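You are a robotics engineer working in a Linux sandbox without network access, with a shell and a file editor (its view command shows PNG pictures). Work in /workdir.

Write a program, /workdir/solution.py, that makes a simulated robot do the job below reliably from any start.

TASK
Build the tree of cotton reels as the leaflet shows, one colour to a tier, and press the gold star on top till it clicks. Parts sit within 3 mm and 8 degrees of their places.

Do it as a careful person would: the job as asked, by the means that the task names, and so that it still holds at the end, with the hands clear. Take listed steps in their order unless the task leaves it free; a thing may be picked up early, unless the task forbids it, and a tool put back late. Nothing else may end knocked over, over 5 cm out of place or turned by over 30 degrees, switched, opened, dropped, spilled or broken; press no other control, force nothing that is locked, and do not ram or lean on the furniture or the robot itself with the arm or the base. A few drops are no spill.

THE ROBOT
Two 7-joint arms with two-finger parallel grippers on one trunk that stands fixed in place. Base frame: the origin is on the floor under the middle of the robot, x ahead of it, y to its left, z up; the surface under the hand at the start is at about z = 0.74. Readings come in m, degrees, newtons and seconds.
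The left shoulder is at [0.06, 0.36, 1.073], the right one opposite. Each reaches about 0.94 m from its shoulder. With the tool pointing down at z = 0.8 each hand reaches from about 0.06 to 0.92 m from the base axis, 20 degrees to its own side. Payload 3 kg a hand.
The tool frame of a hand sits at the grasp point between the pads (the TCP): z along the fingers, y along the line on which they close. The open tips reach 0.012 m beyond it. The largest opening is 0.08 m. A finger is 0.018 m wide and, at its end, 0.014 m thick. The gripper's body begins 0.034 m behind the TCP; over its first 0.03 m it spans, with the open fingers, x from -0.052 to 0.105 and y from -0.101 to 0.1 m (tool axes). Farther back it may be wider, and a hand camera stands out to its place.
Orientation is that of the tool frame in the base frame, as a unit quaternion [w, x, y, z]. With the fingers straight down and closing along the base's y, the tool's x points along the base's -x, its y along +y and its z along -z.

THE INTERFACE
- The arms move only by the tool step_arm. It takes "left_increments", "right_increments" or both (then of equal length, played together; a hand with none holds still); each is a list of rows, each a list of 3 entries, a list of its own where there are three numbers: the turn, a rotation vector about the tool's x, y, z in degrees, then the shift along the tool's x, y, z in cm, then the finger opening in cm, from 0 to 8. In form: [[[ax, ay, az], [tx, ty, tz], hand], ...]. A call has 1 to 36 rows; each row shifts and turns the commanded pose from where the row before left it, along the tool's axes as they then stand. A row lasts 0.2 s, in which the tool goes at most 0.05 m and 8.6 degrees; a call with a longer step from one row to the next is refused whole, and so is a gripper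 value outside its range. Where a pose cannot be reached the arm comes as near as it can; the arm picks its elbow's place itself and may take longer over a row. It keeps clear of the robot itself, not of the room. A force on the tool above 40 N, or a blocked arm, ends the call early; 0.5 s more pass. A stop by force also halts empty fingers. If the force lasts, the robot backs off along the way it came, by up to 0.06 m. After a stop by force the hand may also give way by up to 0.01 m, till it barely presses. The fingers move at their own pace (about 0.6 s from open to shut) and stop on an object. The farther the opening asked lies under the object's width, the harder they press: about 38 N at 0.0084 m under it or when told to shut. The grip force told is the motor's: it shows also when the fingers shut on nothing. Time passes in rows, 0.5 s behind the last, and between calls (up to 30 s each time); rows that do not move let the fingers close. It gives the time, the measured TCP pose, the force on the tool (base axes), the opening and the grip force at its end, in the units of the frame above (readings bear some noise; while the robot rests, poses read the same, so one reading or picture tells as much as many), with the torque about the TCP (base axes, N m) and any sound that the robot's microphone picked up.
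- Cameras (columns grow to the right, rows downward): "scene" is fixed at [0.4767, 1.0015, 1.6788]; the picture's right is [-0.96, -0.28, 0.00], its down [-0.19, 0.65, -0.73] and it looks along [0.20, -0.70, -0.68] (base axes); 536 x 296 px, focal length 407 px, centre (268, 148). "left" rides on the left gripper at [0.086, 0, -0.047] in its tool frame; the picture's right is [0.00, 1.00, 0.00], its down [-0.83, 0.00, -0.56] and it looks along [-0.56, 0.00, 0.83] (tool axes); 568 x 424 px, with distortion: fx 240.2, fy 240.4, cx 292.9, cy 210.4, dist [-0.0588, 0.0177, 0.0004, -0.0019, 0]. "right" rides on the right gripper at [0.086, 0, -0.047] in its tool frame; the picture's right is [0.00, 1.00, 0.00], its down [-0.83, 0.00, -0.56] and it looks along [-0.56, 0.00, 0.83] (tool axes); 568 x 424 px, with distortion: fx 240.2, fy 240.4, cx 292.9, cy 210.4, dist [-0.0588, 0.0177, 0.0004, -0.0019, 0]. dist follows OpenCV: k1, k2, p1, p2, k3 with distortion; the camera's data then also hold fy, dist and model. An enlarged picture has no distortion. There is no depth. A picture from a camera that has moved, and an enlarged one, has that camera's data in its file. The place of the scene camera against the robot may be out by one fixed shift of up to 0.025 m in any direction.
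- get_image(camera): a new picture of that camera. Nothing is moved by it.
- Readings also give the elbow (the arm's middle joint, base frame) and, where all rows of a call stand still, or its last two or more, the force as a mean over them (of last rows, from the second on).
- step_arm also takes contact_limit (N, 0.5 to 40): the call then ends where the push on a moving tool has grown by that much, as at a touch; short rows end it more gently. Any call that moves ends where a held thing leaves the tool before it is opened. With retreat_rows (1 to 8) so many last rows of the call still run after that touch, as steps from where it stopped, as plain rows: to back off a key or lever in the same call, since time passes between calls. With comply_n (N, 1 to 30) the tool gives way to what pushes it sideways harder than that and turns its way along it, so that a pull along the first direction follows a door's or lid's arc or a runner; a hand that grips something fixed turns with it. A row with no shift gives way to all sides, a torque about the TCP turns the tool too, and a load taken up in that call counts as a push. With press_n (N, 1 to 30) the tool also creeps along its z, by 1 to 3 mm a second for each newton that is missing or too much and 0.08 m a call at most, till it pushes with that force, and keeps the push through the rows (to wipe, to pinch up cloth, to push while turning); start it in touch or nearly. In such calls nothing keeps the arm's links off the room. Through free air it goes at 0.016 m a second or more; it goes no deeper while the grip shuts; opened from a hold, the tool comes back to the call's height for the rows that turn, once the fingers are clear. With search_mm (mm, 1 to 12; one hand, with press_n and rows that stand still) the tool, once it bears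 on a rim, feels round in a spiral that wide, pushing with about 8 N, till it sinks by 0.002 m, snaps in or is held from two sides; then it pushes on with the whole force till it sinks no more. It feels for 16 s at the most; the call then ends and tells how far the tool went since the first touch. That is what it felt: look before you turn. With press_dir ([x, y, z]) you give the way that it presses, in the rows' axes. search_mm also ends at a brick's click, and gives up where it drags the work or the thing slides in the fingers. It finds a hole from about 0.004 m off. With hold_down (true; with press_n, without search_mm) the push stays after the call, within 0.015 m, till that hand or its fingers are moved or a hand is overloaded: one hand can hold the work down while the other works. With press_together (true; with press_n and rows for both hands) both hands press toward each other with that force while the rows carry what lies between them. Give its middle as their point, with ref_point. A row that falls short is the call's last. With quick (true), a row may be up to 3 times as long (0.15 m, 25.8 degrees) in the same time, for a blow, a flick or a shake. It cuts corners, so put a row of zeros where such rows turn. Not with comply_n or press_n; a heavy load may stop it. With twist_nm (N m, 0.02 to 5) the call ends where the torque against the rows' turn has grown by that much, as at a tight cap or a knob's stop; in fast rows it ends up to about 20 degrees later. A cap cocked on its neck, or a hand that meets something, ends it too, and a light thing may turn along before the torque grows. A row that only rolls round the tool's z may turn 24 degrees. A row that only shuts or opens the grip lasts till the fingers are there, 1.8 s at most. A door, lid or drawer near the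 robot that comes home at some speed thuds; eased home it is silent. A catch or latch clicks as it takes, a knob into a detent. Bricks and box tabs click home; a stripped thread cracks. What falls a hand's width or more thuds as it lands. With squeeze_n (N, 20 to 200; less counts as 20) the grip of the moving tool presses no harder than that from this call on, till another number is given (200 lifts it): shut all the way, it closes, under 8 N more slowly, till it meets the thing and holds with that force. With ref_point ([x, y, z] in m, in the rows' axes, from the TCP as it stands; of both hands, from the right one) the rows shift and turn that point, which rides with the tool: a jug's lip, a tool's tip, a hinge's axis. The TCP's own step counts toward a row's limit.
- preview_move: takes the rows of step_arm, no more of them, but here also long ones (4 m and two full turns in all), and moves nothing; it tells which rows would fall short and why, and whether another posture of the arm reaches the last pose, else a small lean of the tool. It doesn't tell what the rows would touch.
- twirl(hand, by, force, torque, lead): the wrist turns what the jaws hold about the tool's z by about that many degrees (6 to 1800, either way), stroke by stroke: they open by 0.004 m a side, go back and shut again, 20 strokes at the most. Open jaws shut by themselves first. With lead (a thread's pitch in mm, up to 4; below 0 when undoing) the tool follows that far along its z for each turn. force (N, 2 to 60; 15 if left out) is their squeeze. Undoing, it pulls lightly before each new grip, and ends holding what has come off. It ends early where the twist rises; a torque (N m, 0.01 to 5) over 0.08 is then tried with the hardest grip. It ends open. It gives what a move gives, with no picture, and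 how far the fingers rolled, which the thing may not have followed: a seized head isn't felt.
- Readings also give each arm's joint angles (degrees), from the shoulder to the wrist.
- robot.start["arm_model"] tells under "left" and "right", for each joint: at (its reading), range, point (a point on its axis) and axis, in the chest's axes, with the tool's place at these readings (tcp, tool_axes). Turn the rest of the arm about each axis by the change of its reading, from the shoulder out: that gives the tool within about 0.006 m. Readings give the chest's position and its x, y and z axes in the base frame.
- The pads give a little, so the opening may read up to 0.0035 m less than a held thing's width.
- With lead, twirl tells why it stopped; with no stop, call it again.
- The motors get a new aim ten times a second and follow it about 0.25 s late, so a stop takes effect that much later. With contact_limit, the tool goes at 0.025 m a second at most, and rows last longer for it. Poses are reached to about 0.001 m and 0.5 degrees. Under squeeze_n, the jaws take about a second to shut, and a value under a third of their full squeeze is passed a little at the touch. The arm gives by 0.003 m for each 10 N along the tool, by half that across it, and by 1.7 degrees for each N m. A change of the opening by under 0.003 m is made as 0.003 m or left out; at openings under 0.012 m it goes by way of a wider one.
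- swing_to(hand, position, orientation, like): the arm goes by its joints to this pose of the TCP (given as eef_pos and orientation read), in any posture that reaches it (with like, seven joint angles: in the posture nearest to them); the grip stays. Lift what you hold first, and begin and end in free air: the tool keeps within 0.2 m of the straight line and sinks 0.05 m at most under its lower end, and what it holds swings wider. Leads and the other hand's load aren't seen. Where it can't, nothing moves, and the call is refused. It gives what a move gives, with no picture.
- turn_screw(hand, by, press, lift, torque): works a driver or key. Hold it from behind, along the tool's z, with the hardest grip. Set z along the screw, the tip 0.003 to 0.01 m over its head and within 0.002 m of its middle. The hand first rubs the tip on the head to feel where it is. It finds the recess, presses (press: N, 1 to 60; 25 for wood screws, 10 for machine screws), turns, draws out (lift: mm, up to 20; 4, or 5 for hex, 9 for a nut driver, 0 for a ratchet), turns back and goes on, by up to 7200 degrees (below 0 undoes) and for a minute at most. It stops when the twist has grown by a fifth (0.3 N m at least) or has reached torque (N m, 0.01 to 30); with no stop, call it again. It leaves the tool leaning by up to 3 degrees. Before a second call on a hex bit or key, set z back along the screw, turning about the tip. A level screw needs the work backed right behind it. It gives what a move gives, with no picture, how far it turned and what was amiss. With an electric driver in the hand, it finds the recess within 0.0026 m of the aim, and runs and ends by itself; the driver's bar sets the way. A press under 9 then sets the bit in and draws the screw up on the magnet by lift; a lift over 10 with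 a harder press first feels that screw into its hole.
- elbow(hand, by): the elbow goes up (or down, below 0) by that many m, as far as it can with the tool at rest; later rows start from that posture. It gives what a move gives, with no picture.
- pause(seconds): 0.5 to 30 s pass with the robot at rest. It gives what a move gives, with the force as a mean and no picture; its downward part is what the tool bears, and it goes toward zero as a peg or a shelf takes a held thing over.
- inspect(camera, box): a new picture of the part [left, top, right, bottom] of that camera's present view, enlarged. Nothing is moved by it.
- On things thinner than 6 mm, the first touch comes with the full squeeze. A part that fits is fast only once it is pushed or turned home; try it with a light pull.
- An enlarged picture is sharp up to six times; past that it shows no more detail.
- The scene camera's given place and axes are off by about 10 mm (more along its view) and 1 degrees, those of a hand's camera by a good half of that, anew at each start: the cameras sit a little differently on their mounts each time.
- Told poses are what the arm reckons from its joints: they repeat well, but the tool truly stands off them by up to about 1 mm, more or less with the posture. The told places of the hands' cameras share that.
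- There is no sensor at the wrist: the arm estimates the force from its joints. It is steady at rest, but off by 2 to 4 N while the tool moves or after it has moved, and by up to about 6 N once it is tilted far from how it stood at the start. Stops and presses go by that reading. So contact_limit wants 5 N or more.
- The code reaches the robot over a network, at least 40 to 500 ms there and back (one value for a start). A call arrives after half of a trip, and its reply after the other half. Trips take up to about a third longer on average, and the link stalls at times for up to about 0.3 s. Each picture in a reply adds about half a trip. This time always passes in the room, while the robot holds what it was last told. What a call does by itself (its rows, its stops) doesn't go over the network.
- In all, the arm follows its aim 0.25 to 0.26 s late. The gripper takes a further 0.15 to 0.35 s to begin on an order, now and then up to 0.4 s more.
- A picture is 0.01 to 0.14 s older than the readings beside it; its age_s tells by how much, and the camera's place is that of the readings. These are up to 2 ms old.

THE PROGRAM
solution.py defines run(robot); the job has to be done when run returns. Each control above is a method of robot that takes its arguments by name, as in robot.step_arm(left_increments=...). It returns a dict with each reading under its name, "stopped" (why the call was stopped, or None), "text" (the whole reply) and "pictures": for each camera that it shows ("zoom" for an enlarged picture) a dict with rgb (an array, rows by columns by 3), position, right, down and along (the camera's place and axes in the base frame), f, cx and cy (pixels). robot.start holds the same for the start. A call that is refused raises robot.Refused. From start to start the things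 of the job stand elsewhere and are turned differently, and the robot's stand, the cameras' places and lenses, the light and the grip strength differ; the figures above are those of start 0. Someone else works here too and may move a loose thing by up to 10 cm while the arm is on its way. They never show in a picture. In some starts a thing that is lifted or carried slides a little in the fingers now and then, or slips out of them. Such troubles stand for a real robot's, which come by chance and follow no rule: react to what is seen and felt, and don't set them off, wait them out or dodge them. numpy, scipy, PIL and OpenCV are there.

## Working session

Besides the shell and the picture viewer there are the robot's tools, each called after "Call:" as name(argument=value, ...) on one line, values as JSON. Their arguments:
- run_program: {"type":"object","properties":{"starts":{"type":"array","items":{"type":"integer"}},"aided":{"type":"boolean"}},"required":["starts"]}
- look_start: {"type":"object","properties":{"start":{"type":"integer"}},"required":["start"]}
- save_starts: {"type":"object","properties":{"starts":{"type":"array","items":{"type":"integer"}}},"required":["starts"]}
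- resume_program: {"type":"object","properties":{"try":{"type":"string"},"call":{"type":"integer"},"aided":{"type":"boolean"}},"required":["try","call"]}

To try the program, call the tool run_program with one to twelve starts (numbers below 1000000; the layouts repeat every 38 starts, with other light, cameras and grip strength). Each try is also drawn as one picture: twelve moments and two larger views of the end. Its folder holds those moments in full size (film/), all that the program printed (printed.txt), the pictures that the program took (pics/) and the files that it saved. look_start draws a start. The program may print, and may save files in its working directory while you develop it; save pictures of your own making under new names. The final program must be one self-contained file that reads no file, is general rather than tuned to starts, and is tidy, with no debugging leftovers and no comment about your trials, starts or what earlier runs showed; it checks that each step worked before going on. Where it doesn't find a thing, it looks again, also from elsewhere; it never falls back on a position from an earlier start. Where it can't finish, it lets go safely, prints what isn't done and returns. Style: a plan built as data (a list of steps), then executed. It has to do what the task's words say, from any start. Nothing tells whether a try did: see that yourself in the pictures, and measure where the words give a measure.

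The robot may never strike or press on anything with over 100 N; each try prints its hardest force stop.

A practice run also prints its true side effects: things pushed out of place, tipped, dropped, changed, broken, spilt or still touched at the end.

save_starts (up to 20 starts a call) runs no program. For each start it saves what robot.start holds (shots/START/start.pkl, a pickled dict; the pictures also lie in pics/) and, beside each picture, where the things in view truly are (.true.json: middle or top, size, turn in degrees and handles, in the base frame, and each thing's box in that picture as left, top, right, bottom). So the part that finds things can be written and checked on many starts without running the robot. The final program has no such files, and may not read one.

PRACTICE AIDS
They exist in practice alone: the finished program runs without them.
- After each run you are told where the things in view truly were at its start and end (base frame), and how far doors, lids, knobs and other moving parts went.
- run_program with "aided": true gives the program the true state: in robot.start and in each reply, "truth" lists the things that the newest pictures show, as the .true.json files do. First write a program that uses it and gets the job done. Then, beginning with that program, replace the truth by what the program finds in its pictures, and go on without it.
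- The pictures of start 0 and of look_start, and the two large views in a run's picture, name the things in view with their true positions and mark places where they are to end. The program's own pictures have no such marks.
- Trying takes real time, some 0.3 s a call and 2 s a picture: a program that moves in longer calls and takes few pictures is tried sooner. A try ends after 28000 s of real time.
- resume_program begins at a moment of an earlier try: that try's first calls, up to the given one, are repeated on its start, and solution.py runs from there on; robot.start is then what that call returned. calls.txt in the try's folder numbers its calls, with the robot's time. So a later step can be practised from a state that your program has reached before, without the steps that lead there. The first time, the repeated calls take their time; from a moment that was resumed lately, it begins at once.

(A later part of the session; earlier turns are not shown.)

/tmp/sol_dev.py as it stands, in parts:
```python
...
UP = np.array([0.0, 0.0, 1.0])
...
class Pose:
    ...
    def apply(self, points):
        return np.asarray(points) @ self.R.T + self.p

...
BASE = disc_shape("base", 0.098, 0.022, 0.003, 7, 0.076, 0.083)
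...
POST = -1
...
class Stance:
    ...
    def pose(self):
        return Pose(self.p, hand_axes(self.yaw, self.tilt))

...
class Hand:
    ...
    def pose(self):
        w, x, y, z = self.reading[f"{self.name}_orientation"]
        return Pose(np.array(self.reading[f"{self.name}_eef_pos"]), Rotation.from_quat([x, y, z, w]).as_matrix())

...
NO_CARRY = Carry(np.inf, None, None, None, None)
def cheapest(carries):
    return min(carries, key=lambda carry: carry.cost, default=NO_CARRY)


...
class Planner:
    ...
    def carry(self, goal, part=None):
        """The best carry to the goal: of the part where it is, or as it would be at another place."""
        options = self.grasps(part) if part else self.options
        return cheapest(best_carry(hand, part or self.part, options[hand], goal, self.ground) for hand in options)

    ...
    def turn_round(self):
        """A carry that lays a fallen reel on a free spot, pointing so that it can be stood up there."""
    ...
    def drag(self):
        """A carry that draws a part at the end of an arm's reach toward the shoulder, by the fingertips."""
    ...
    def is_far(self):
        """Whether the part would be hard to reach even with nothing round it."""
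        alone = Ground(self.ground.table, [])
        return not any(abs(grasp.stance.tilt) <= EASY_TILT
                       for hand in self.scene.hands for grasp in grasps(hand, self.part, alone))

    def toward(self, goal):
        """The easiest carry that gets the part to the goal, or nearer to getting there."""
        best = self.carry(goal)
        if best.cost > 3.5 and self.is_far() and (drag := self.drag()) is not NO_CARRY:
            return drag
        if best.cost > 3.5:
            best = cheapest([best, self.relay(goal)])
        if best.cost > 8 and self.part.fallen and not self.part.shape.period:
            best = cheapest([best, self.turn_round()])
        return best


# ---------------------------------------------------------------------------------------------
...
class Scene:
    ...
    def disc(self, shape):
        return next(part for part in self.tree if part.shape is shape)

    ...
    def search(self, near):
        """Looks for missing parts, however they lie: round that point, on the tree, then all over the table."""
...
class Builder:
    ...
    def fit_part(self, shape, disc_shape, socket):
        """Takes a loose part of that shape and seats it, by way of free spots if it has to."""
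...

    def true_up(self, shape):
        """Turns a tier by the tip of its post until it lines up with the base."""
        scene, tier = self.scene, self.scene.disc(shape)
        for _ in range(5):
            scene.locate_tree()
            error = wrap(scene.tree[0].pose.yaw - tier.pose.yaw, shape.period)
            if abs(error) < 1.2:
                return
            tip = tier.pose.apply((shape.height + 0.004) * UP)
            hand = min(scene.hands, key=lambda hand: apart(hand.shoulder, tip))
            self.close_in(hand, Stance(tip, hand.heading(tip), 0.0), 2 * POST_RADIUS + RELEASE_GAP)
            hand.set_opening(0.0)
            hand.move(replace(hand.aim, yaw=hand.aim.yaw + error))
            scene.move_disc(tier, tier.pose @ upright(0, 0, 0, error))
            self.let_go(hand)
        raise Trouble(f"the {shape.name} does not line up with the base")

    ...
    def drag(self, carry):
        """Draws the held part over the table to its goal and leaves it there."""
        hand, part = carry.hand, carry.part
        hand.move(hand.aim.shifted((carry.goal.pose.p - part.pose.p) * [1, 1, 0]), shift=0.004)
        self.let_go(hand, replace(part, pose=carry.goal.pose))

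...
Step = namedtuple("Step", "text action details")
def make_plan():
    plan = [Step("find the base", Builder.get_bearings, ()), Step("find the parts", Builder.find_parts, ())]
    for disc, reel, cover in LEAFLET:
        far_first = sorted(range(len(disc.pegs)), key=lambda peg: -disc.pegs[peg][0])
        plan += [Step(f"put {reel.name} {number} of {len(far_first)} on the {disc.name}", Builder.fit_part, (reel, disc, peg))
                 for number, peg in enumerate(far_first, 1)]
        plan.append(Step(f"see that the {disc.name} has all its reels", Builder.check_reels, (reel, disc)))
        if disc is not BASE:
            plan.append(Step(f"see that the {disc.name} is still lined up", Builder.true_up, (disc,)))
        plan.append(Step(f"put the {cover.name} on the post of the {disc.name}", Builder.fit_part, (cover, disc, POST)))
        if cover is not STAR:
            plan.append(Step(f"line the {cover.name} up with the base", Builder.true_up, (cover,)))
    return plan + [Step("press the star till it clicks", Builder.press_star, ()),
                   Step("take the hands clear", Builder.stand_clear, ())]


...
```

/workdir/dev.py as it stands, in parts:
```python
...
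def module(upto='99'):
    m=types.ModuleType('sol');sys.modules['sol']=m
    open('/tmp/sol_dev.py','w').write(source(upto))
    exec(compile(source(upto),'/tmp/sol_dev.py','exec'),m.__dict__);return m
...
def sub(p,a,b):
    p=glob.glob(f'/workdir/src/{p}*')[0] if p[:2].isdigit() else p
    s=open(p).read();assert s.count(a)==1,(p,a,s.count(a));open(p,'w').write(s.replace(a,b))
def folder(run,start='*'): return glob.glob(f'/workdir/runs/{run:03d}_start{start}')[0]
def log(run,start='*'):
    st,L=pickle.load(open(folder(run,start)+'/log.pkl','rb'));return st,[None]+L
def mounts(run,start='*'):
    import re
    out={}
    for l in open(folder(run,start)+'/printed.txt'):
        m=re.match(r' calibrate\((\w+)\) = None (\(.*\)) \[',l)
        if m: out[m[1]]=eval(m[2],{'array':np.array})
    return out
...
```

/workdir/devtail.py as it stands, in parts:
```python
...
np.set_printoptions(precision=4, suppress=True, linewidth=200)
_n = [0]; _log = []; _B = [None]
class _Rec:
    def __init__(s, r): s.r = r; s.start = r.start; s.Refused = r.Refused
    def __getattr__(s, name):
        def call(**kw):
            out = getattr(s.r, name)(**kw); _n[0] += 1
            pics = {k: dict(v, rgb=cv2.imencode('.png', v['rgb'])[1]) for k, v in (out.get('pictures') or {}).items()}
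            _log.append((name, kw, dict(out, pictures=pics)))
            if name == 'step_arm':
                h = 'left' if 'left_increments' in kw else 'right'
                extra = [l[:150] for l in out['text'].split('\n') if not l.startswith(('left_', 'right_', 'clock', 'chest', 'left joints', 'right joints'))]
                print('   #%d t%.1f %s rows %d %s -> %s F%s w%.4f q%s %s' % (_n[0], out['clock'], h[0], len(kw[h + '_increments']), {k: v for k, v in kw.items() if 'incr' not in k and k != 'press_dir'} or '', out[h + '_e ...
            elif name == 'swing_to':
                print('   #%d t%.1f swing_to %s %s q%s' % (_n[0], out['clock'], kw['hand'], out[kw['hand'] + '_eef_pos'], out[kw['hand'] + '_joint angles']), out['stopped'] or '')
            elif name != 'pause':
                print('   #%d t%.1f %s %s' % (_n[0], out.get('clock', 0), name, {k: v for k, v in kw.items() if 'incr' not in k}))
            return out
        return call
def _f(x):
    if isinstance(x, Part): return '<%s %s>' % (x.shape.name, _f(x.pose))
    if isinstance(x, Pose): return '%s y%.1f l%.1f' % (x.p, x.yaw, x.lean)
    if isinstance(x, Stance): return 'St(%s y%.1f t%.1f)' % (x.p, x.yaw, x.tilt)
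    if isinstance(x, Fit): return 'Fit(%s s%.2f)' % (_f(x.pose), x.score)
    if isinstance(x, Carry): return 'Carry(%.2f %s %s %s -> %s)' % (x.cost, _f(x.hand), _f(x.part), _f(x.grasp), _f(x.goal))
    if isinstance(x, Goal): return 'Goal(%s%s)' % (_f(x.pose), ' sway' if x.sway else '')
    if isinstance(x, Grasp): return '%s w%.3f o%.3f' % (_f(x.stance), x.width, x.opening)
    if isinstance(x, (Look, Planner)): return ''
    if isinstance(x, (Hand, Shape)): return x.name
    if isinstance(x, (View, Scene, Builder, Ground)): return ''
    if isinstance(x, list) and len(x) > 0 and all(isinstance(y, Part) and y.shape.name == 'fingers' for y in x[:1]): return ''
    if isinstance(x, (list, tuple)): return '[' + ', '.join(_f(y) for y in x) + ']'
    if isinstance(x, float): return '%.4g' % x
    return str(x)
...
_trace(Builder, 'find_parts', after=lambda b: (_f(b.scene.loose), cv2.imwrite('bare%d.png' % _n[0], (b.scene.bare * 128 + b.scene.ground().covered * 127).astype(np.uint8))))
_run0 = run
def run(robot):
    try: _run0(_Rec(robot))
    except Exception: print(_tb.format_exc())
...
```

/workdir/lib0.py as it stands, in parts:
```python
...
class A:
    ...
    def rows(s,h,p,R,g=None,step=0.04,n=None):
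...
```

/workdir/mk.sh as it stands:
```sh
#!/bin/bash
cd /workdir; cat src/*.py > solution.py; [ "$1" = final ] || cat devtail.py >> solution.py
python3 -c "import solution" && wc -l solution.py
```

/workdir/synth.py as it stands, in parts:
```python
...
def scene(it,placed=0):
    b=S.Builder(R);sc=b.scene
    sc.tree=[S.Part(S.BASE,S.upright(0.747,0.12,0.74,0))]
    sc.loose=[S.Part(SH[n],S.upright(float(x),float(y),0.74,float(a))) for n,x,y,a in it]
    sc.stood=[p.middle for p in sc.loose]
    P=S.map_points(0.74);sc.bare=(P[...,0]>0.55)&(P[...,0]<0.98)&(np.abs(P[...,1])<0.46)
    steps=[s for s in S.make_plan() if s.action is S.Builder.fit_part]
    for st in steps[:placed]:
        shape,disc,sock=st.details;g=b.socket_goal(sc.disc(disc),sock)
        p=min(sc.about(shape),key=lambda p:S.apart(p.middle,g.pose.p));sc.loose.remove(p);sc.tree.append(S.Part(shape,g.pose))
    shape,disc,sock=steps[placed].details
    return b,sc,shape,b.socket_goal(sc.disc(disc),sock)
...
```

```bash
cd /workdir && python3 - <<'E'
from dev import sub
sub('60','''        if best.cost > 3.5 and self.is_far() and (drag := self.drag()) is not NO_CARRY:
            return drag
        if best.cost > 3.5:
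''','''        if best.cost > 3.5:
''')
sub('60','''            best = cheapest([best, self.turn_round()])
''','''            best = cheapest([best, self.turn_round()])
        if best is NO_CARRY or (best.cost > 3.5 and self.is_far()):
            best = cheapest([best, self.drag()])
''')
sub('80','''    def true_up(self, shape):
''','''    def cap(self, cover, disc_shape):
        """Puts a tier or the star on the post of a disc. Work on a tier may turn it, so it is lined up first."""
        if disc_shape is not BASE:
            self.true_up(disc_shape)
        self.fit_part(cover, disc_shape, POST)

    def true_up(self, shape):
''')
sub('80','''            if abs(error) < 1.2:
                return
            tip = tier.pose.apply((shape.height + 0.004) * UP)
''','''            tip = tier.pose.apply((shape.height + 0.004) * UP)
            if abs(error) < 1.2 or any(np.linalg.norm(part.middle - tip) < 0.03 for part in scene.loose):
                return
''')
sub('80','''        if disc is not BASE:
            plan.append(Step(f"see that the {disc.name} is still lined up", Builder.true_up, (disc,)))
        plan.append(Step(f"put the {cover.name} on the post of the {disc.name}", Builder.fit_part, (cover, disc, POST)))
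''','''        plan.append(Step(f"put the {cover.name} on the post of the {disc.name}", Builder.cap, (cover, disc)))
''')
sub('synth.py','''    steps=[s for s in S.make_plan() if s.action is S.Builder.fit_part]
''','''    steps=[s if s.action is S.Builder.fit_part else s._replace(details=(*s.details,S.POST)) for s in S.make_plan() if s.action in (S.Builder.fit_part,S.Builder.cap)]
''')
s=open('devtail.py').read()
s=s.replace("""            out = getattr(s.r, name)(**kw); _n[0] += 1
""","""            if name == 'step_arm' and _drop[0] is not None:
                key = next(k for k in kw if 'incr' in k); rows = kw[key]
                if len(rows) > 4 and 'contact_limit' not in kw:
                    k = min(int(_drop[0] * len(rows)), len(rows) - 3); _drop[0] = None
                    w = min(8.0, 100 * _B[0].scene.active.width + 1.2)
                    print('INJECT drop of', _B[0].scene.active.held.shape.name, 'at row', k, 'of', len(rows))
                    call(**{key: rows[:k] + [[r[0], r[1], w] for r in rows[k:k + 4]]})
                    return call(**{key: [[[0, 0, 0], [0, 0, 0], 0]] * 2})
            out = getattr(s.r, name)(**kw); _n[0] += 1
""")
s=s.replace("_n = [0]; _log = []; _B = [None]","_n = [0]; _log = []; _B = [None]; _drop = [None]; _INJECT = []; _count = {}; _rng = [None]")
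s=s.replace("dict(v, rgb=cv2.imencode('.png', v['rgb'])[1])","dict(v, rgb=cv2.imencode('.jpg', v['rgb'], [cv2.IMWRITE_JPEG_QUALITY, 97, cv2.IMWRITE_JPEG_SAMPLING_FACTOR, cv2.IMWRITE_JPEG_SAMPLING_FACTOR_444])[1])")
s=s.replace("""_run0 = run
def run(robot):
""","""_pick0 = Builder.pick
def _pick(b, carry):
    _pick0(b, carry); _B[0] = b; name = carry.part.shape.name
    if not carry.goal.dragged:
        _count[name] = _count.get(name, 0) + 1
        if (name, _count[name]) in _INJECT: _drop[0] = _rng[0].uniform(0.2, 1.0)
Builder.pick = _pick
_run0 = run
def run(robot):
    _rng[0] = np.random.default_rng(int(1e4 * np.sum(np.abs(robot.start['left_eef_pos']))) + _SEED)
    for _k in _rng[0].permutation(len(_WHAT))[:_DROPS]:
        _INJECT.append((_WHAT[_k][0], int(_rng[0].integers(1, _WHAT[_k][1] + 1))))
    if _INJECT: print('plan to inject', _INJECT)
""")
s=s.replace("class _Rec:","_SEED, _DROPS = 0, 0\n_WHAT = [('green reel', 7), ('red reel', 5), ('white reel', 3), ('large tier', 1), ('small tier', 1), ('star', 1)]\nclass _Rec:")
s=s.replace("' sway' if x.sway else '')","' sway' if x.sway else ' DRAG' if x.dragged else '')")
open('devtail.py','w').write(s)
E
./mk.sh
cat > t21.py <<'E'
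from dev import *
import re
S=module()
for start in (4,7):
    st,L=log(15,start);M=mounts(15,start)
    lines=open(folder(15,start)+'/printed.txt').read().split('\n')
    for i,l in enumerate(lines):
        if 'find_parts: ' in l and re.search(r'small tier \[ ?0\.7',l):
            print(start,lines[i-1][:100],l[:300]);break
E
python3 t21.py
```

```text
1874 solution.py
4    #53 t0.0 inspect {'camera': 'left', 'box': [105, 0, 481, 365]}  find_parts: <green reel [0.616 0.33  0.74 ] y-1 s0.86> <green reel [0.586 0.206 0.74 ] y-3 s0.87> <green reel [0.715 0.258 0.74 ] y1 s0.91> <green reel [0.714 0.343 0.74 ] y2 s0.91> <large tier [0.839 0.33  0.739] y9 s0.88> <small tier [0.719 0.152 0.74 ] y-54 s0.91>
7    #39 t0.0 inspect {'camera': 'left', 'box': [0, 0, 568, 409]}  find_parts: <red reel [0.606 0.086 0.739] y2 s0.92> <green reel [0.589 0.217 0.739] y2 s0.83> <red reel [ 0.596 -0.037  0.739] y2 s0.85> <green reel [0.674 0.256 0.739] y4 s0.86> <red reel [ 0.596 -0.112  0.739] y2 s0.83> <green reel [0.601 0.333 0.739] y2 s0.77> <red reel [ 0.672 -0.117  0.739] y-
```

Call:
run_program(starts=[13,20,22,32,6,7])

```text
start 13: the program ran to its end; ended at 1294 s after 699 calls; force stops 0; side effects: none; picture: runs/016_start13/film.png
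truly, at the start (base frame, m): tree base middle [0.747, 0.12, 0.779], turned -90.0 degrees; green cotton reel middle [0.589, 0.422, 0.762], turned -52.0 degrees; green cotton reel middle [0.6, 0.344, 0.762], turned -26.0 degrees; green cotton reel middle [0.584, 0.227, 0.762], turned 20.0 degrees; green cotton reel middle [0.69, 0.414, 0.762], turned 59.0 degrees; green cotton reel middle [0.695, 0.334, 0.762], turned 118.0 degrees; green cotton reel middle [0.619, 0.283, 0.762], turned 112.0 degrees; green cotton reel middle [0.745, 0.398, 0.762], turned 169.0 degrees; large round tier middle [0.856, 0.321, 0.772], turned -75.0 degrees; red cotton reel middle [0.611, -0.173, 0.762], turned -125.0 degrees; red cotton reel middle [0.593, -0.101, 0.762], turned -50.0 degrees; red cotton reel middle [0.612, -0.037, 0.762], turned -50.0 degrees; red cotton reel middle [0.674, -0.164, 0.762], turned 12.0 degrees; red cotton reel middle [0.68, -0.101, 0.762], turned 24.0 degrees; small round tier middle [0.879, -0.038, 0.772], turned -86.0 degrees; white cotton reel middle [0.745, -0.027, 0.762], turned 93.0 degrees
truly, at the end (base frame, m): tree base middle [0.745, 0.121, 0.779], turned -90.0 degrees; green cotton reel middle [0.669, 0.122, 0.784], turned -143.0 degrees; green cotton reel middle [0.698, 0.181, 0.784], turned -27.0 degrees; green cotton reel middle [0.814, 0.088, 0.784], turned 50.0 degrees; green cotton reel middle [0.697, 0.062, 0.784], turned 45.0 degrees; green cotton reel middle [0.813, 0.153, 0.784], turned 90.0 degrees; green cotton reel middle [0.762, 0.047, 0.784], turned 141.0 degrees; green cotton reel middle [0.762, 0.195, 0.784], turned 154.0 degrees; large round tier middle [0.745, 0.121, 0.839], turned -91.0 degrees; red cotton reel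 middle [0.689, 0.122, 0.837], turned -80.0 degrees; red cotton reel middle [0.729, 0.174, 0.837], turned -52.0 degrees; red cotton reel middle [0.79, 0.153, 0.837], turned -7.0 degrees; red cotton reel middle [0.727, 0.068, 0.837], turned 26.0 degrees; red cotton reel middle [0.789, 0.088, 0.837], turned 21.0 degrees; small round tier middle [0.745, 0.121, 0.891], turned -91.0 degrees; white cotton reel middle [0.762, 0.089, 0.889], turned 17.0 degrees
0.8] w0.0578 q[25, 73, -16, 54, 6, 28, 22] 
   #683 t0.0 inspect {'camera': 'right', 'box': [161, 178, 418, 421]}
 look_at(right <star [ 0.8865 -0.1399  0.7403] y-3.7 l0.1>) = Fit([ 0.886  -0.1406  0.7403] y-4.1 l0.3 s0.96)  [0.1s]
 pick() = None <star [ 0.021  -0.0003  0.0399] y-179.5 l151.9> [0.3s]
 sight() = St([0.744  0.1211 0.9877] y0.4 t28.1)  [0.1s]
   #684 t1267.9 r rows 28  -> [0.7433, 0.1207, 0.9877] F[-0.4, -1.4, -1.0] w0.0578 q[52, 50, -22, 65, -1, 44, 41] 
   #686 t0.0 inspect {'camera': 'right', 'box': [190, 144, 386, 421]}
 check_grip(right) = None scores [0.96, 0.99] held <star [ 0.021  -0.0005  0.04  ] y-179.6 l151.9> [0.2s]
   #688 t0.0 inspect {'camera': 'right', 'box': [178, 0, 404, 210]}
 follow_disc(<small tier [0.7445 0.1203 0.8596] y-0.8 l0.0>) = True Fit([0.7445 0.1203 0.8587] y-0.8 l0.0 s0.83) [0.2s]
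 take_aim(right <small tier [0.7445 0.1203 0.8596] y-0.8 l0.0> -1) = St([0.7442 0.1208 0.9578] y0.4 t28.1)  [0.6s]
   #689 t1273.9 r rows 3  -> [0.7434, 0.1206, 0.988] F[-0.3, -1.3, -0.9] w0.0578 q[52, 50, -22, 65, -1, 44, 41] 
   #690 t1275.5 r rows 3 {'contact_limit': 10.0} -> [0.7431, 0.1207, 0.9741] F[-1.4, 0.3, 1.6] w0.0578 q[52, 51, -22, 66, -1, 43, 41] 
   #691 t1276.6 r rows 1  -> [0.7442, 0.1211, 0.9741] F[-0.9, -0.2, -0.1] w0.0578 q[51, 52, -22, 66, -1, 43, 41] 
   #692 t1279.4 r rows 8 {'contact_limit': 7.0} -> [0.7442, 0.1212, 0.957] F[-0.8, -1.8, 1.1] w0.0578 q[51, 53, -22, 66, -1, 41, 42] ['heard: snap', "stopped in row 8 (right hand): the force on the tool changed by as much as was asked; the commanded pose now lies on the row's line, as far along as t"]
   #693 t1280.5 r rows 1  -> [0.7442, 0.1212, 0.957] F[-0.8, -1.9, 0.9] w0.0578 q[51, 53, -22, 66, -1, 41, 42] 
   #694 t1282.3 r rows 2  -> [0.7444, 0.1207, 0.9572] F[1.2, -2.5, 1.0] w0.0678 q[51, 53, -22, 66, -1, 41, 42] 
   #695 t1284.1 r rows 1  -> [0.7446, 0.1205, 0.9906] F[-0.2, -1.1, -0.6] w0.0678 q[51, 50, -22, 65, -1, 45, 41] 
   #697 t0.0 inspect {'camera': 'right', 'box': [178, 110, 399, 313]}
 look_at(right <star [0.7445 0.1203 0.9126] y-0.2 l0.0>) = Fit([0.7437 0.1202 0.9126] y0.6 l0.0 s0.69)  [0.1s]
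Done: put the star on the post of the small tier
Done: press the star till it clicks
   #698 t1291.1 r rows 20  -> [0.4195, -0.4903, 1.0525] F[-1.8, -0.6, 0.2] w0.0678 q[25, -38, -42, 148, -27, 64, 2] 
   #699 t1293.9 swing_to right [0.4203, -0.4904, 1.0531] q[-1.2, -29.4, -17.8, 149.4, -10.0, 59.1, -11.7] 
Done: take the hands clear
calls 699 cpu 64.075250429

start 20: the program ran to its end; ended at 898 s after 632 calls; force stops 0; side effects: none; picture: runs/016_start20/film.png
truly, at the start (base frame, m): tree base middle [0.747, 0.12, 0.779], turned -90.0 degrees; green cotton reel middle [0.616, 0.41, 0.762], turned -50.0 degrees; green cotton reel middle [0.611, 0.338, 0.762], turned -21.0 degrees; green cotton reel middle [0.599, 0.181, 0.762], turned 34.0 degrees; green cotton reel middle [0.689, 0.415, 0.762], turned 71.0 degrees; green cotton reel middle [0.588, 0.273, 0.762], turned 91.0 degrees; green cotton reel middle [0.655, 0.263, 0.762], turned 101.0 degrees; green cotton reel middle [0.665, 0.353, 0.762], turned 172.0 degrees; large round tier middle [0.854, 0.315, 0.772], turned -77.0 degrees; red cotton reel middle [0.596, -0.187, 0.762], turned -139.0 degrees; red cotton reel middle [0.599, -0.117, 0.762], turned -80.0 degrees; red cotton reel middle [0.595, -0.048, 0.762], turned -53.0 degrees; red cotton reel middle [0.665, -0.19, 0.762], turned 17.0 degrees; red cotton reel middle [0.664, -0.13, 0.762], turned 41.0 degrees; small round tier middle [0.899, -0.04, 0.772], turned -89.0 degrees; white cotton reel middle [0.763, -0.077, 0.762], turned 100.0 degrees
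truly, at the end (base frame, m): tree base middle [0.745, 0.121, 0.779], turned -90.0 degrees; green cotton reel middle [0.669, 0.121, 0.784], turned -95.0 degrees; green cotton reel middle [0.698, 0.18, 0.784], turned 9.0 degrees; green cotton reel middle [0.814, 0.088, 0.784], turned 34.0 degrees; green cotton reel middle [0.698, 0.062, 0.784], turned 58.0 degrees; green cotton reel middle [0.762, 0.047, 0.784], turned 77.0 degrees; green cotton reel middle [0.813, 0.154, 0.784], turned 101.0 degrees; green cotton reel middle [0.762, 0.195, 0.784], turned 143.0 degrees; large round tier middle [0.745, 0.121, 0.839], turned -89.0 degrees; red cotton reel middle [0.689, 0.12, 0.837], turned -95.0 degrees; red cotton reel middle [0.727, 0.174, 0.837], turned -67.0 degrees; red cotton reel middle [0.789, 0.154, 0.837], turned -35.0 degrees; red cotton reel middle [0.729, 0.067, 0.837], turned 31.0 degrees; red cotton reel middle [0.79, 0.089, 0.837], turned 40.0 degrees; small round tier middle [0.745, 0.121, 0.891], turned -90.0 degrees; white cotton reel middle [0.763, 0.152, 0.889], turned 36.0 degrees
1677, 0.7844] F[-0.2, -1.3, 0.9] w0.0750 q[15, 73, -1, 50, -24, 35, 49] 
   #615 t870.8 r rows 2  -> [0.8905, -0.1674, 0.7844] F[-0.1, -1.2, 0.9] w0.0577 q[15, 73, -1, 50, -24, 35, 49] 
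   #617 t0.0 inspect {'camera': 'right', 'box': [158, 178, 416, 423]}
 look_at(right <star [ 0.8907 -0.1676  0.7399] y-17.0 l0.0>) = Fit([ 0.8906 -0.1668  0.7401] y-16.1 l0.2 s0.94)  [0.1s]
 pick() = None <star [0.0208 0.0007 0.0391] y178.9 l152.2> [0.3s]
 sight() = St([0.7446 0.12   0.9867] y-1.0 t27.8)  [0.1s]
   #618 t878.7 r rows 30  -> [0.7442, 0.12, 0.9861] F[1.6, -1.2, 1.1] w0.0577 q[34, 49, 6, 63, -28, 48, 53] 
   #620 t0.0 inspect {'camera': 'right', 'box': [191, 145, 389, 424]}
 check_grip(right) = None scores [0.95, 0.94] held <star [0.0208 0.0008 0.0393] y178.9 l152.2> [0.2s]
   #622 t0.0 inspect {'camera': 'right', 'box': [178, 0, 405, 212]}
 follow_disc(<small tier [0.7452 0.1209 0.8594] y-0.2 l0.0>) = True Fit([0.7452 0.1209 0.8583] y-0.2 l0.1 s0.83) [0.2s]
 take_aim(right <small tier [0.7452 0.1209 0.8594] y-0.2 l0.0> -1) = St([0.7452 0.1201 0.9569] y-0.9 t27.8)  [0.6s]
   #623 t882.7 r rows 3  -> [0.7451, 0.1202, 0.9861] F[1.2, -0.8, 0.4] w0.0577 q[34, 50, 6, 63, -28, 48, 53] 
   #624 t883.9 r rows 3 {'contact_limit': 10.0} -> [0.7452, 0.1202, 0.9723] F[1.2, -1.3, 1.0] w0.0577 q[34, 50, 5, 64, -29, 47, 54] 
   #625 t886.3 r rows 8 {'contact_limit': 7.0} -> [0.7447, 0.1205, 0.9561] F[-1.1, 0.4, 0.9] w0.0578 q[34, 51, 5, 64, -29, 46, 55] ['heard: snap', "stopped in row 8 (right hand): the force on the tool changed by as much as was asked; the commanded pose now lies on the row's line, as far along as t"]
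   #626 t887.0 r rows 1  -> [0.7447, 0.1205, 0.9561] F[-1.4, 0.2, 0.8] w0.0578 q[34, 51, 5, 64, -29, 46, 55] 
   #627 t888.2 r rows 2  -> [0.7446, 0.1206, 0.9563] F[-0.6, 0.1, 0.5] w0.0678 q[34, 51, 5, 64, -29, 45, 55] 
   #628 t889.8 r rows 1  -> [0.7448, 0.1203, 0.9907] F[-0.7, -1.1, 1.7] w0.0678 q[34, 49, 5, 63, -28, 48, 53] 
   #630 t0.0 inspect {'camera': 'right', 'box': [180, 110, 400, 312]}
 look_at(right <star [0.7452 0.1209 0.9124] y0.2 l0.0>) = Fit([0.7441 0.1212 0.9123] y-0.8 l0.0 s0.75)  [0.1s]
Done: put the star on the post of the small tier
Done: press the star till it clicks
   #631 t895.6 r rows 20  -> [0.4204, -0.491, 1.0537] F[-1.5, -0.3, -0.9] w0.0678 q[-3, -29, -16, 149, -8, 59, -13] 
   #632 t897.9 swing_to right [0.4199, -0.4901, 1.0528] q[-29.4, -28.4, 9.2, 149.6, 5.0, 58.5, -23.9] 
Done: take the hands clear
calls 632 cpu 58.949277655

start 22: the program ran to its end; ended at 1180 s after 665 calls; force stops 0; side effects: none; picture: runs/016_start22/film.png
truly, at the start (base frame, m): tree base middle [0.747, 0.12, 0.779], turned -90.0 degrees; green cotton reel middle [0.592, 0.417, 0.762], turned -56.0 degrees; green cotton reel middle [0.606, 0.359, 0.762], turned -18.0 degrees; green cotton reel middle [0.6, 0.217, 0.762], turned 11.0 degrees; green cotton reel middle [0.68, 0.417, 0.762], turned 62.0 degrees; green cotton reel middle [0.606, 0.283, 0.762], turned 105.0 degrees; green cotton reel middle [0.697, 0.269, 0.762], turned 102.0 degrees; green cotton reel middle [0.739, 0.369, 0.762], turned -179.0 degrees; large round tier middle [0.855, 0.328, 0.772], turned -75.0 degrees; red cotton reel middle [0.621, -0.184, 0.762], turned -111.0 degrees; red cotton reel middle [0.611, -0.088, 0.762], turned -72.0 degrees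; red cotton reel middle [0.603, -0.012, 0.762], turned -37.0 degrees; red cotton reel middle [0.681, -0.158, 0.762], turned -6.0 degrees; red cotton reel middle [0.789, -0.026, 0.762], turned 17.0 degrees; small round tier middle [0.897, -0.04, 0.772], turned -81.0 degrees; white cotton reel middle [0.705, -0.103, 0.762], turned 86.0 degrees
truly, at the end (base frame, m): tree base middle [0.745, 0.121, 0.779], turned -90.0 degrees; green cotton reel middle [0.669, 0.121, 0.784], turned -87.0 degrees; green cotton reel middle [0.697, 0.181, 0.784], turned -3.0 degrees; green cotton reel middle [0.813, 0.089, 0.784], turned 11.0 degrees; green cotton reel middle [0.698, 0.062, 0.784], turned 2.0 degrees; green cotton reel middle [0.762, 0.048, 0.784], turned 121.0 degrees; green cotton reel middle [0.813, 0.155, 0.784], turned 103.0 degrees; green cotton reel middle [0.761, 0.196, 0.784], turned 167.0 degrees; large round tier middle [0.745, 0.121, 0.839], turned -89.0 degrees; red cotton reel middle [0.688, 0.121, 0.837], turned -64.0 degrees; red cotton reel middle [0.727, 0.175, 0.837], turned -73.0 degrees; red cotton reel middle [0.79, 0.089, 0.837], turned -67.0 degrees; red cotton reel middle [0.728, 0.068, 0.837], turned -8.0 degrees; red cotton reel middle [0.789, 0.155, 0.837], turned 3.0 degrees; small round tier middle [0.745, 0.122, 0.891], turned -89.0 degrees; white cotton reel middle [0.762, 0.153, 0.889], turned 27.0 degrees
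7, -2, 54, 39] 
   #648 t0.0 inspect {'camera': 'right', 'box': [192, 147, 389, 422]}
 check_grip(right) = None scores [0.86, 0.85] held <star [0.0174 0.0009 0.0416] y179.9 l158.1> [0.2s]
   #650 t0.0 inspect {'camera': 'right', 'box': [184, 0, 396, 219]}
 follow_disc(<small tier [0.7443 0.1222 0.8601] y0.7 l0.0>) = True Fit([0.7443 0.1222 0.8595] y0.7 l0.1 s0.80) [0.2s]
 take_aim(right <small tier [0.7443 0.1222 0.8601] y0.7 l0.0> -1) = St([0.7449 0.1213 0.9582] y0.2 t21.9)  [0.5s]
   #651 t1157.3 r rows 3  -> [0.7447, 0.122, 0.9882] F[0.9, -1.0, 0.2] w0.0577 q[46, 53, -15, 56, -2, 54, 39] 
   #652 t1158.8 r rows 3 {'contact_limit': 10.0} -> [0.7445, 0.1218, 0.9739] F[0.0, -0.7, 0.0] w0.0577 q[46, 54, -15, 57, -2, 52, 39] 
   #653 t1159.9 r rows 1  -> [0.7446, 0.1218, 0.9742] F[-0.1, -0.7, -0.1] w0.0577 q[46, 54, -15, 57, -2, 52, 39] 
   #654 t1160.9 r rows 1  -> [0.746, 0.1214, 0.974] F[-1.1, -1.5, -0.6] w0.0577 q[45, 54, -15, 57, -2, 52, 39] 
   #655 t1162.0 r rows 1  -> [0.7447, 0.1209, 0.9742] F[0.4, -0.1, 0.4] w0.0577 q[46, 54, -15, 57, -2, 52, 39] 
   #656 t1163.1 r rows 1  -> [0.7445, 0.1218, 0.9735] F[-1.2, -0.6, 0.0] w0.0577 q[46, 54, -15, 57, -2, 52, 39] 
   #657 t1165.5 r rows 8 {'contact_limit': 7.0} -> [0.7445, 0.1216, 0.9595] F[0.5, -1.4, 3.5] w0.0577 q[46, 55, -15, 58, -2, 51, 40] ["stopped in row 8 (right hand): the force on the tool changed by as much as was asked; the commanded pose now lies on the row's line, as far along as t"]
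   #658 t1167.5 r rows 5 {'contact_limit': 18.0} -> [0.7448, 0.1221, 0.958] F[-0.7, -3.6, 10.3] w0.0577 q[46, 55, -15, 58, -2, 50, 40] ['heard: snap']
   #659 t1168.5 r rows 1  -> [0.7449, 0.1219, 0.958] F[0.4, -2.5, 0.0] w0.0577 q[46, 55, -15, 58, -2, 51, 40] 
   #660 t1170.0 r rows 2  -> [0.7449, 0.1219, 0.958] F[0.2, -2.0, -0.6] w0.0676 q[46, 55, -14, 58, -2, 51, 40] 
   #661 t1171.1 r rows 1  -> [0.7448, 0.1215, 0.9902] F[1.3, -1.1, 0.4] w0.0676 q[45, 53, -14, 56, -2, 54, 39] 
   #663 t0.0 inspect {'camera': 'right', 'box': [184, 121, 398, 317]}
 look_at(right <star [0.7443 0.1222 0.9131] y0.4 l0.0>) = Fit([0.7438 0.1223 0.9134] y0.4 l0.0 s0.83)  [0.1s]
Done: put the star on the post of the small tier
Done: press the star till it clicks
   #664 t1178.1 r rows 20  -> [0.4204, -0.4899, 1.0531] F[0.7, 3.3, 0.7] w0.0676 q[19, -35, -36, 149, -22, 62, -2] 
   #665 t1179.8 swing_to right [0.4202, -0.4901, 1.0528] q[-2.5, -29.1, -16.4, 149.4, -9.4, 59.1, -12.2] 
Done: take the hands clear
calls 665 cpu 63.335102009

start 32: the program ran to its end; ended at 1173 s after 753 calls; force stops 0; side effects: none; picture: runs/016_start32/film.png
truly, at the start (base frame, m): tree base middle [0.747, 0.12, 0.779], turned -90.0 degrees; green cotton reel middle [0.592, 0.404, 0.762], turned -53.0 degrees; green cotton reel middle [0.738, 0.261, 0.762], turned -2.0 degrees; green cotton reel middle [0.589, 0.214, 0.762], turned 27.0 degrees; green cotton reel middle [0.6, 0.333, 0.762], turned 70.0 degrees; green cotton reel middle [0.714, 0.326, 0.762], turned 96.0 degrees; green cotton reel middle [0.658, 0.289, 0.762], turned 129.0 degrees; green cotton reel middle [0.665, 0.403, 0.762], turned 176.0 degrees; large round tier middle [0.876, 0.319, 0.772], turned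 -66.0 degrees; red cotton reel middle [0.752, -0.033, 0.762], turned -111.0 degrees; red cotton reel middle [0.595, -0.133, 0.762], turned -70.0 degrees; red cotton reel middle [0.611, 0.072, 0.762], turned -24.0 degrees; red cotton reel middle [0.671, -0.201, 0.762], turned -11.0 degrees; red cotton reel middle [0.807, -0.147, 0.762], turned 32.0 degrees; small round tier middle [0.865, -0.035, 0.772], turned -70.0 degrees; white cotton reel middle [0.698, -0.09, 0.762], turned 118.0 degrees
truly, at the end (base frame, m): tree base middle [0.745, 0.121, 0.779], turned -90.0 degrees; green cotton reel middle [0.669, 0.121, 0.784], turned -128.0 degrees; green cotton reel middle [0.813, 0.155, 0.784], turned 89.0 degrees; green cotton reel middle [0.761, 0.048, 0.784], turned 27.0 degrees; green cotton reel middle [0.697, 0.181, 0.784], turned 84.0 degrees; green cotton reel middle [0.761, 0.196, 0.784], turned 83.0 degrees; green cotton reel middle [0.813, 0.089, 0.784], turned 98.0 degrees; green cotton reel middle [0.697, 0.062, 0.784], turned 164.0 degrees; large round tier middle [0.745, 0.121, 0.839], turned -90.0 degrees; red cotton reel middle [0.79, 0.154, 0.837], turned -85.0 degrees; red cotton reel middle [0.727, 0.068, 0.837], turned 12.0 degrees; red cotton reel middle [0.789, 0.088, 0.837], turned -87.0 degrees; red cotton reel middle [0.688, 0.121, 0.837], turned -29.0 degrees; red cotton reel middle [0.727, 0.174, 0.837], turned 0.0 degrees; small round tier middle [0.745, 0.121, 0.891], turned -90.0 degrees; white cotton reel middle [0.762, 0.091, 0.889], turned 115.0 degrees
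0, 56, 2, 54, 39] 
   #736 t0.0 inspect {'camera': 'right', 'box': [191, 146, 389, 422]}
 check_grip(right) = None scores [0.9, 0.91] held <star [0.0174 0.0007 0.041 ] y179.0 l158.1> [0.2s]
   #738 t0.0 inspect {'camera': 'right', 'box': [187, 0, 400, 217]}
 follow_disc(<small tier [0.7448 0.1218 0.8602] y-0.3 l0.0>) = True Fit([0.7448 0.1218 0.8597] y-0.3 l0.1 s0.87) [0.2s]
 take_aim(right <small tier [0.7448 0.1218 0.8602] y-0.3 l0.0> -1) = St([0.7456 0.121  0.9577] y-0.8 t21.9)  [0.5s]
   #739 t1152.3 r rows 3  -> [0.7451, 0.12, 0.9874] F[-1.9, 0.2, 1.2] w0.0578 q[48, 54, -20, 56, 2, 54, 39] 
   #740 t1153.6 r rows 3 {'contact_limit': 10.0} -> [0.7453, 0.1199, 0.9738] F[-0.5, -2.6, 0.3] w0.0578 q[48, 54, -20, 58, 2, 52, 39] 
   #741 t1154.5 r rows 1  -> [0.7456, 0.1207, 0.9736] F[-0.9, -2.3, 0.1] w0.0578 q[48, 55, -20, 57, 2, 53, 39] 
   #742 t1155.3 r rows 1  -> [0.7459, 0.1218, 0.9736] F[-0.5, -1.3, -0.6] w0.0578 q[48, 55, -20, 56, 2, 53, 39] 
   #743 t1156.2 r rows 1  -> [0.7444, 0.1211, 0.9737] F[-1.6, -0.8, -1.5] w0.0578 q[48, 54, -20, 57, 2, 52, 39] 
   #744 t1157.2 r rows 1  -> [0.7454, 0.1206, 0.9733] F[-0.9, -1.4, -0.7] w0.0578 q[48, 55, -20, 57, 2, 53, 39] 
   #745 t1159.5 r rows 8 {'contact_limit': 7.0} -> [0.746, 0.1206, 0.9589] F[-1.3, -0.5, 1.5] w0.0578 q[48, 56, -19, 57, 2, 51, 39] ["stopped in row 8 (right hand): the force on the tool changed by as much as was asked; the commanded pose now lies on the row's line, as far along as t"]
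   #746 t1161.2 r rows 5 {'contact_limit': 18.0} -> [0.7458, 0.1214, 0.9578] F[-2.3, -2.2, 13.0] w0.0578 q[48, 56, -19, 58, 2, 51, 40] ['heard: snap']
   #747 t1162.1 r rows 1  -> [0.7457, 0.1211, 0.9578] F[-0.6, -1.3, 2.9] w0.0578 q[48, 56, -19, 58, 2, 51, 40] 
   #748 t1163.6 r rows 2  -> [0.7458, 0.121, 0.9578] F[-0.9, -2.8, 1.2] w0.0676 q[48, 56, -19, 58, 2, 51, 39] 
   #749 t1164.5 r rows 1  -> [0.7457, 0.1208, 0.9903] F[-1.3, -1.0, 0.5] w0.0676 q[48, 54, -19, 56, 2, 54, 38] 
   #751 t0.0 inspect {'camera': 'right', 'box': [184, 118, 399, 314]}
 look_at(right <star [0.7448 0.1218 0.9133] y-0.3 l0.0>) = Fit([0.7439 0.1218 0.9136] y-0.7 l0.0 s0.92)  [0.1s]
Done: put the star on the post of the small tier
Done: press the star till it clicks
   #752 t1171.0 r rows 20  -> [0.419, -0.4904, 1.051] F[-0.4, 1.3, -1.0] w0.0676 q[23, -36, -40, 149, -25, 63, 1] 
   #753 t1172.4 swing_to right [0.4203, -0.49, 1.053] q[5.4, -30.6, -24.0, 149.2, -13.8, 59.8, -8.4] 
Done: take the hands clear
calls 753 cpu 75.753704364

start 6: the program ran to its end; ended at 1168 s after 683 calls; force stops 0; side effects: none; picture: runs/016_start6/film.png
truly, at the start (base frame, m): tree base middle [0.747, 0.12, 0.779], turned -90.0 degrees; green cotton reel middle [0.594, 0.413, 0.762], turned -64.0 degrees; green cotton reel middle [0.586, 0.339, 0.762], turned -9.0 degrees; green cotton reel middle [0.59, 0.176, 0.762], turned 8.0 degrees; green cotton reel middle [0.661, 0.405, 0.762], turned 51.0 degrees; green cotton reel middle [0.666, 0.326, 0.762], turned 81.0 degrees; green cotton reel middle [0.61, 0.267, 0.762], turned 136.0 degrees; green cotton reel middle [0.738, 0.4, 0.762], turned -169.0 degrees; large round tier middle [0.843, 0.311, 0.772], turned -80.0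 degrees; red cotton reel middle [0.6, -0.191, 0.762], turned -129.0 degrees; red cotton reel middle [0.616, -0.103, 0.762], turned -101.0 degrees; red cotton reel middle [0.594, -0.029, 0.762], turned -34.0 degrees; red cotton reel middle [0.676, -0.174, 0.762], turned -6.0 degrees; red cotton reel middle [0.684, -0.099, 0.762], turned 43.0 degrees; small round tier middle [0.865, -0.035, 0.772], turned -70.0 degrees; white cotton reel middle [0.756, -0.037, 0.762], turned 106.0 degrees
truly, at the end (base frame, m): tree base middle [0.744, 0.121, 0.779], turned -90.0 degrees; green cotton reel middle [0.669, 0.121, 0.784], turned -95.0 degrees; green cotton reel middle [0.696, 0.18, 0.784], turned 22.0 degrees; green cotton reel middle [0.812, 0.154, 0.784], turned 6.0 degrees; green cotton reel middle [0.697, 0.062, 0.784], turned 37.0 degrees; green cotton reel middle [0.761, 0.047, 0.784], turned 38.0 degrees; green cotton reel middle [0.812, 0.088, 0.784], turned 134.0 degrees; green cotton reel middle [0.76, 0.195, 0.784], turned 176.0 degrees; large round tier middle [0.744, 0.121, 0.839], turned -90.0 degrees; red cotton reel middle [0.688, 0.121, 0.837], turned -87.0 degrees; red cotton reel middle [0.727, 0.174, 0.837], turned -105.0 degrees; red cotton reel middle [0.789, 0.153, 0.837], turned -19.0 degrees; red cotton reel middle [0.727, 0.067, 0.837], turned 8.0 degrees; red cotton reel middle [0.789, 0.087, 0.837], turned 40.0 degrees; small round tier middle [0.744, 0.12, 0.891], turned -90.0 degrees; white cotton reel middle [0.762, 0.09, 0.889], turned 108.0 degrees
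-15, 54, 45] 
   #665 t0.0 inspect {'camera': 'right', 'box': [189, 146, 386, 421]}
 check_grip(right) = None scores [0.96, 0.97] held <star [ 0.0172 -0.0002  0.0412] y179.7 l157.8> [0.1s]
   #667 t0.0 inspect {'camera': 'right', 'box': [183, 0, 397, 216]}
 follow_disc(<small tier [0.7444 0.1204 0.8602] y0.3 l0.0>) = True Fit([0.7444 0.1204 0.8599] y0.3 l0.0 s0.84) [0.2s]
 take_aim(right <small tier [0.7444 0.1204 0.8602] y0.3 l0.0> -1) = St([0.7448 0.1206 0.9578] y-0.1 t22.2)  [0.5s]
   #668 t1142.5 r rows 3  -> [0.7454, 0.1196, 0.9887] F[0.1, 0.6, 2.0] w0.0577 q[38, 52, -2, 57, -15, 54, 44] 
   #669 t1144.0 r rows 3 {'contact_limit': 10.0} -> [0.7456, 0.1197, 0.9744] F[-1.0, 0.9, 1.8] w0.0577 q[38, 53, -2, 57, -15, 53, 45] 
   #670 t1145.1 r rows 1  -> [0.7452, 0.1205, 0.9745] F[-0.6, 0.8, 1.6] w0.0577 q[38, 53, -2, 57, -15, 53, 45] 
   #671 t1146.2 r rows 1  -> [0.7442, 0.1202, 0.9745] F[-0.3, 0.7, 1.1] w0.0577 q[38, 53, -2, 58, -15, 53, 45] 
   #672 t1147.3 r rows 1  -> [0.7452, 0.1207, 0.9745] F[-0.5, 0.3, 0.8] w0.0577 q[38, 53, -2, 57, -15, 53, 45] 
   #673 t1148.3 r rows 1  -> [0.7441, 0.1205, 0.9745] F[-0.9, 0.6, 1.0] w0.0577 q[38, 53, -2, 58, -15, 53, 45] 
   #674 t1150.7 r rows 8 {'contact_limit': 7.0} -> [0.7444, 0.1206, 0.959] F[-1.5, 1.1, 2.0] w0.0577 q[38, 54, -2, 58, -15, 51, 46] ["stopped in row 7 (right hand): the force on the tool changed by as much as was asked; the commanded pose now lies on the row's line, as far along as t"]
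   #675 t1152.5 r rows 5 {'contact_limit': 18.0} -> [0.7451, 0.1212, 0.9578] F[-2.2, -0.2, 12.5] w0.0577 q[39, 54, -2, 58, -15, 51, 46] ['heard: snap']
   #676 t1153.5 r rows 1  -> [0.7449, 0.1209, 0.9578] F[-0.8, 0.9, 2.5] w0.0577 q[38, 54, -2, 58, -15, 51, 46] 
   #677 t1155.0 r rows 2  -> [0.7448, 0.1209, 0.9578] F[-1.3, 0.9, 1.6] w0.0677 q[38, 54, -2, 58, -15, 51, 46] 
   #678 t1156.2 r rows 1  -> [0.7442, 0.1202, 0.9911] F[-0.1, 0.5, 1.4] w0.0677 q[38, 52, -2, 57, -15, 54, 45] 
   #681 t0.0 inspect {'camera': 'right', 'box': [181, 120, 394, 315]}
 look_at(right <star [0.7444 0.1204 0.9132] y-0.1 l0.0>) = Fit([0.7436 0.1204 0.9135] y-0.3 l0.1 s0.94)  [0.2s]
Done: put the star on the post of the small tier
Done: press the star till it clicks
   #682 t1165.1 r rows 20  -> [0.4187, -0.4897, 1.0521] F[-1.2, 0.5, 1.2] w0.0677 q[5, -31, -24, 150, -14, 60, -8] 
   #683 t1167.7 swing_to right [0.4199, -0.4901, 1.0532] q[-21.4, -28.2, 1.4, 149.7, 0.9, 58.2, -20.9] 
Done: take the hands clear
calls 683 cpu 61.725214715

start 7: the program ran to its end; ended at 855 s after 599 calls; force stops 0; side effects: none; picture: runs/016_start7/film.png
truly, at the start (base frame, m): tree base middle [0.747, 0.12, 0.779], turned -90.0 degrees; green cotton reel middle [0.614, 0.39, 0.762], turned -59.0 degrees; green cotton reel middle [0.602, 0.331, 0.762], turned -13.0 degrees; green cotton reel middle [0.59, 0.216, 0.762], turned 10.0 degrees; green cotton reel middle [0.681, 0.398, 0.762], turned 58.0 degrees; green cotton reel middle [0.715, 0.337, 0.762], turned 125.0 degrees; green cotton reel middle [0.675, 0.254, 0.762], turned 106.0 degrees; green cotton reel middle [0.744, 0.42, 0.762], turned 163.0 degrees; large round tier middle [0.866, 0.32, 0.772], turned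 -73.0 degrees; red cotton reel middle [0.596, -0.181, 0.762], turned -144.0 degrees; red cotton reel middle [0.595, -0.112, 0.762], turned -47.0 degrees; red cotton reel middle [0.606, 0.086, 0.762], turned -7.0 degrees; red cotton reel middle [0.596, -0.037, 0.762], turned -2.0 degrees; red cotton reel middle [0.671, -0.117, 0.762], turned 32.0 degrees; small round tier middle [0.857, -0.036, 0.772], turned -70.0 degrees; white cotton reel middle [0.73, -0.064, 0.762], turned 94.0 degrees
truly, at the end (base frame, m): tree base middle [0.743, 0.122, 0.779], turned -90.0 degrees; green cotton reel middle [0.696, 0.063, 0.784], turned -75.0 degrees; green cotton reel middle [0.76, 0.195, 0.784], turned -58.0 degrees; green cotton reel middle [0.811, 0.089, 0.784], turned 9.0 degrees; green cotton reel middle [0.696, 0.181, 0.784], turned 43.0 degrees; green cotton reel middle [0.76, 0.048, 0.784], turned 140.0 degrees; green cotton reel middle [0.811, 0.154, 0.784], turned 105.0 degrees; green cotton reel middle [0.667, 0.122, 0.784], turned -166.0 degrees; large round tier middle [0.743, 0.122, 0.839], turned -89.0 degrees; red cotton reel middle [0.687, 0.121, 0.837], turned -99.0 degrees; red cotton reel middle [0.726, 0.068, 0.837], turned 29.0 degrees; red cotton reel middle [0.788, 0.155, 0.837], turned -36.0 degrees; red cotton reel middle [0.788, 0.09, 0.837], turned -4.0 degrees; red cotton reel middle [0.725, 0.175, 0.837], turned 47.0 degrees; small round tier middle [0.743, 0.122, 0.891], turned -90.0 degrees; white cotton reel middle [0.761, 0.153, 0.889], turned 32.0 degrees
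856] F[2.0, 1.8, 1.4] w0.0576 q[4, 61, 10, 75, -27, 25, 28] 
   #582 t0.0 inspect {'camera': 'right', 'box': [163, 177, 414, 418]}
 look_at(right <star [ 0.8432 -0.1925  0.7402] y1.7 l0.1>) = Fit([ 0.8433 -0.1916  0.7405] y2.7 l0.2 s0.94)  [0.1s]
 pick() = None <star [0.017  0.0008 0.0417] y179.1 l157.9> [0.3s]
 sight() = St([0.743  0.1217 0.9875] y-0.9 t22.1)  [0.1s]
   #583 t834.5 r rows 30  -> [0.7425, 0.1208, 0.9885] F[1.1, -0.1, 2.4] w0.0576 q[32, 52, 9, 57, -25, 56, 49] 
   #585 t0.0 inspect {'camera': 'right', 'box': [193, 147, 389, 418]}
 check_grip(right) = None scores [0.84, 0.86] held <star [0.0173 0.0008 0.0419] y179.0 l157.9> [0.2s]
   #587 t0.0 inspect {'camera': 'right', 'box': [187, 0, 398, 215]}
 follow_disc(<small tier [0.7438 0.1221 0.8594] y-0.7 l0.0>) = True Fit([0.7438 0.1221 0.8587] y-0.7 l0.1 s0.84) [0.3s]
 take_aim(right <small tier [0.7438 0.1221 0.8594] y-0.7 l0.0> -1) = St([0.7441 0.1213 0.9577] y-0.9 t22.1)  [0.6s]
   #588 t838.5 r rows 3  -> [0.7441, 0.1213, 0.9888] F[0.7, 0.0, 3.4] w0.0576 q[32, 53, 9, 56, -25, 56, 49] 
   #589 t839.7 r rows 3 {'contact_limit': 10.0} -> [0.744, 0.1213, 0.9744] F[-0.1, -0.8, 2.1] w0.0576 q[32, 53, 9, 57, -25, 54, 50] 
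   #590 t842.2 r rows 8 {'contact_limit': 7.0} -> [0.7439, 0.121, 0.9584] F[0.0, 1.1, 2.9] w0.0576 q[32, 54, 8, 58, -26, 53, 50] ["stopped in row 8 (right hand): the force on the tool changed by as much as was asked; the commanded pose now lies on the row's line, as far along as t"]
   #591 t843.8 r rows 5 {'contact_limit': 18.0} -> [0.7442, 0.1212, 0.9573] F[-0.6, 0.3, 12.8] w0.0576 q[33, 54, 8, 58, -26, 52, 50] ['heard: snap']
   #592 t844.6 r rows 1  -> [0.7441, 0.1208, 0.9574] F[0.8, 1.2, 2.0] w0.0576 q[32, 54, 8, 58, -26, 53, 50] 
   #593 t845.9 r rows 2  -> [0.7441, 0.1208, 0.9574] F[1.1, 1.7, 1.3] w0.0677 q[32, 54, 8, 58, -25, 53, 50] 
   #594 t847.0 r rows 1  -> [0.7441, 0.1214, 0.9908] F[-0.2, 2.2, 2.6] w0.0677 q[33, 52, 9, 56, -25, 56, 49] 
   #597 t0.0 inspect {'camera': 'right', 'box': [185, 120, 398, 315]}
 look_at(right <star [0.7438 0.1221 0.9124] y-0.0 l0.0>) = Fit([0.743  0.1219 0.9125] y-0.6 l0.0 s0.85)  [0.2s]
Done: put the star on the post of the small tier
Done: press the star till it clicks
   #598 t854.0 r rows 20  -> [0.4193, -0.4907, 1.0515] F[2.0, 0.6, 2.3] w0.0677 q[-6, -29, -13, 150, -7, 59, -14] 
   #599 t855.4 swing_to right [0.4199, -0.4902, 1.0533] q[-29.4, -28.3, 9.0, 149.4, 5.1, 58.8, -24.2] 
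Done: take the hands clear
calls 599 cpu 53.525699248
```

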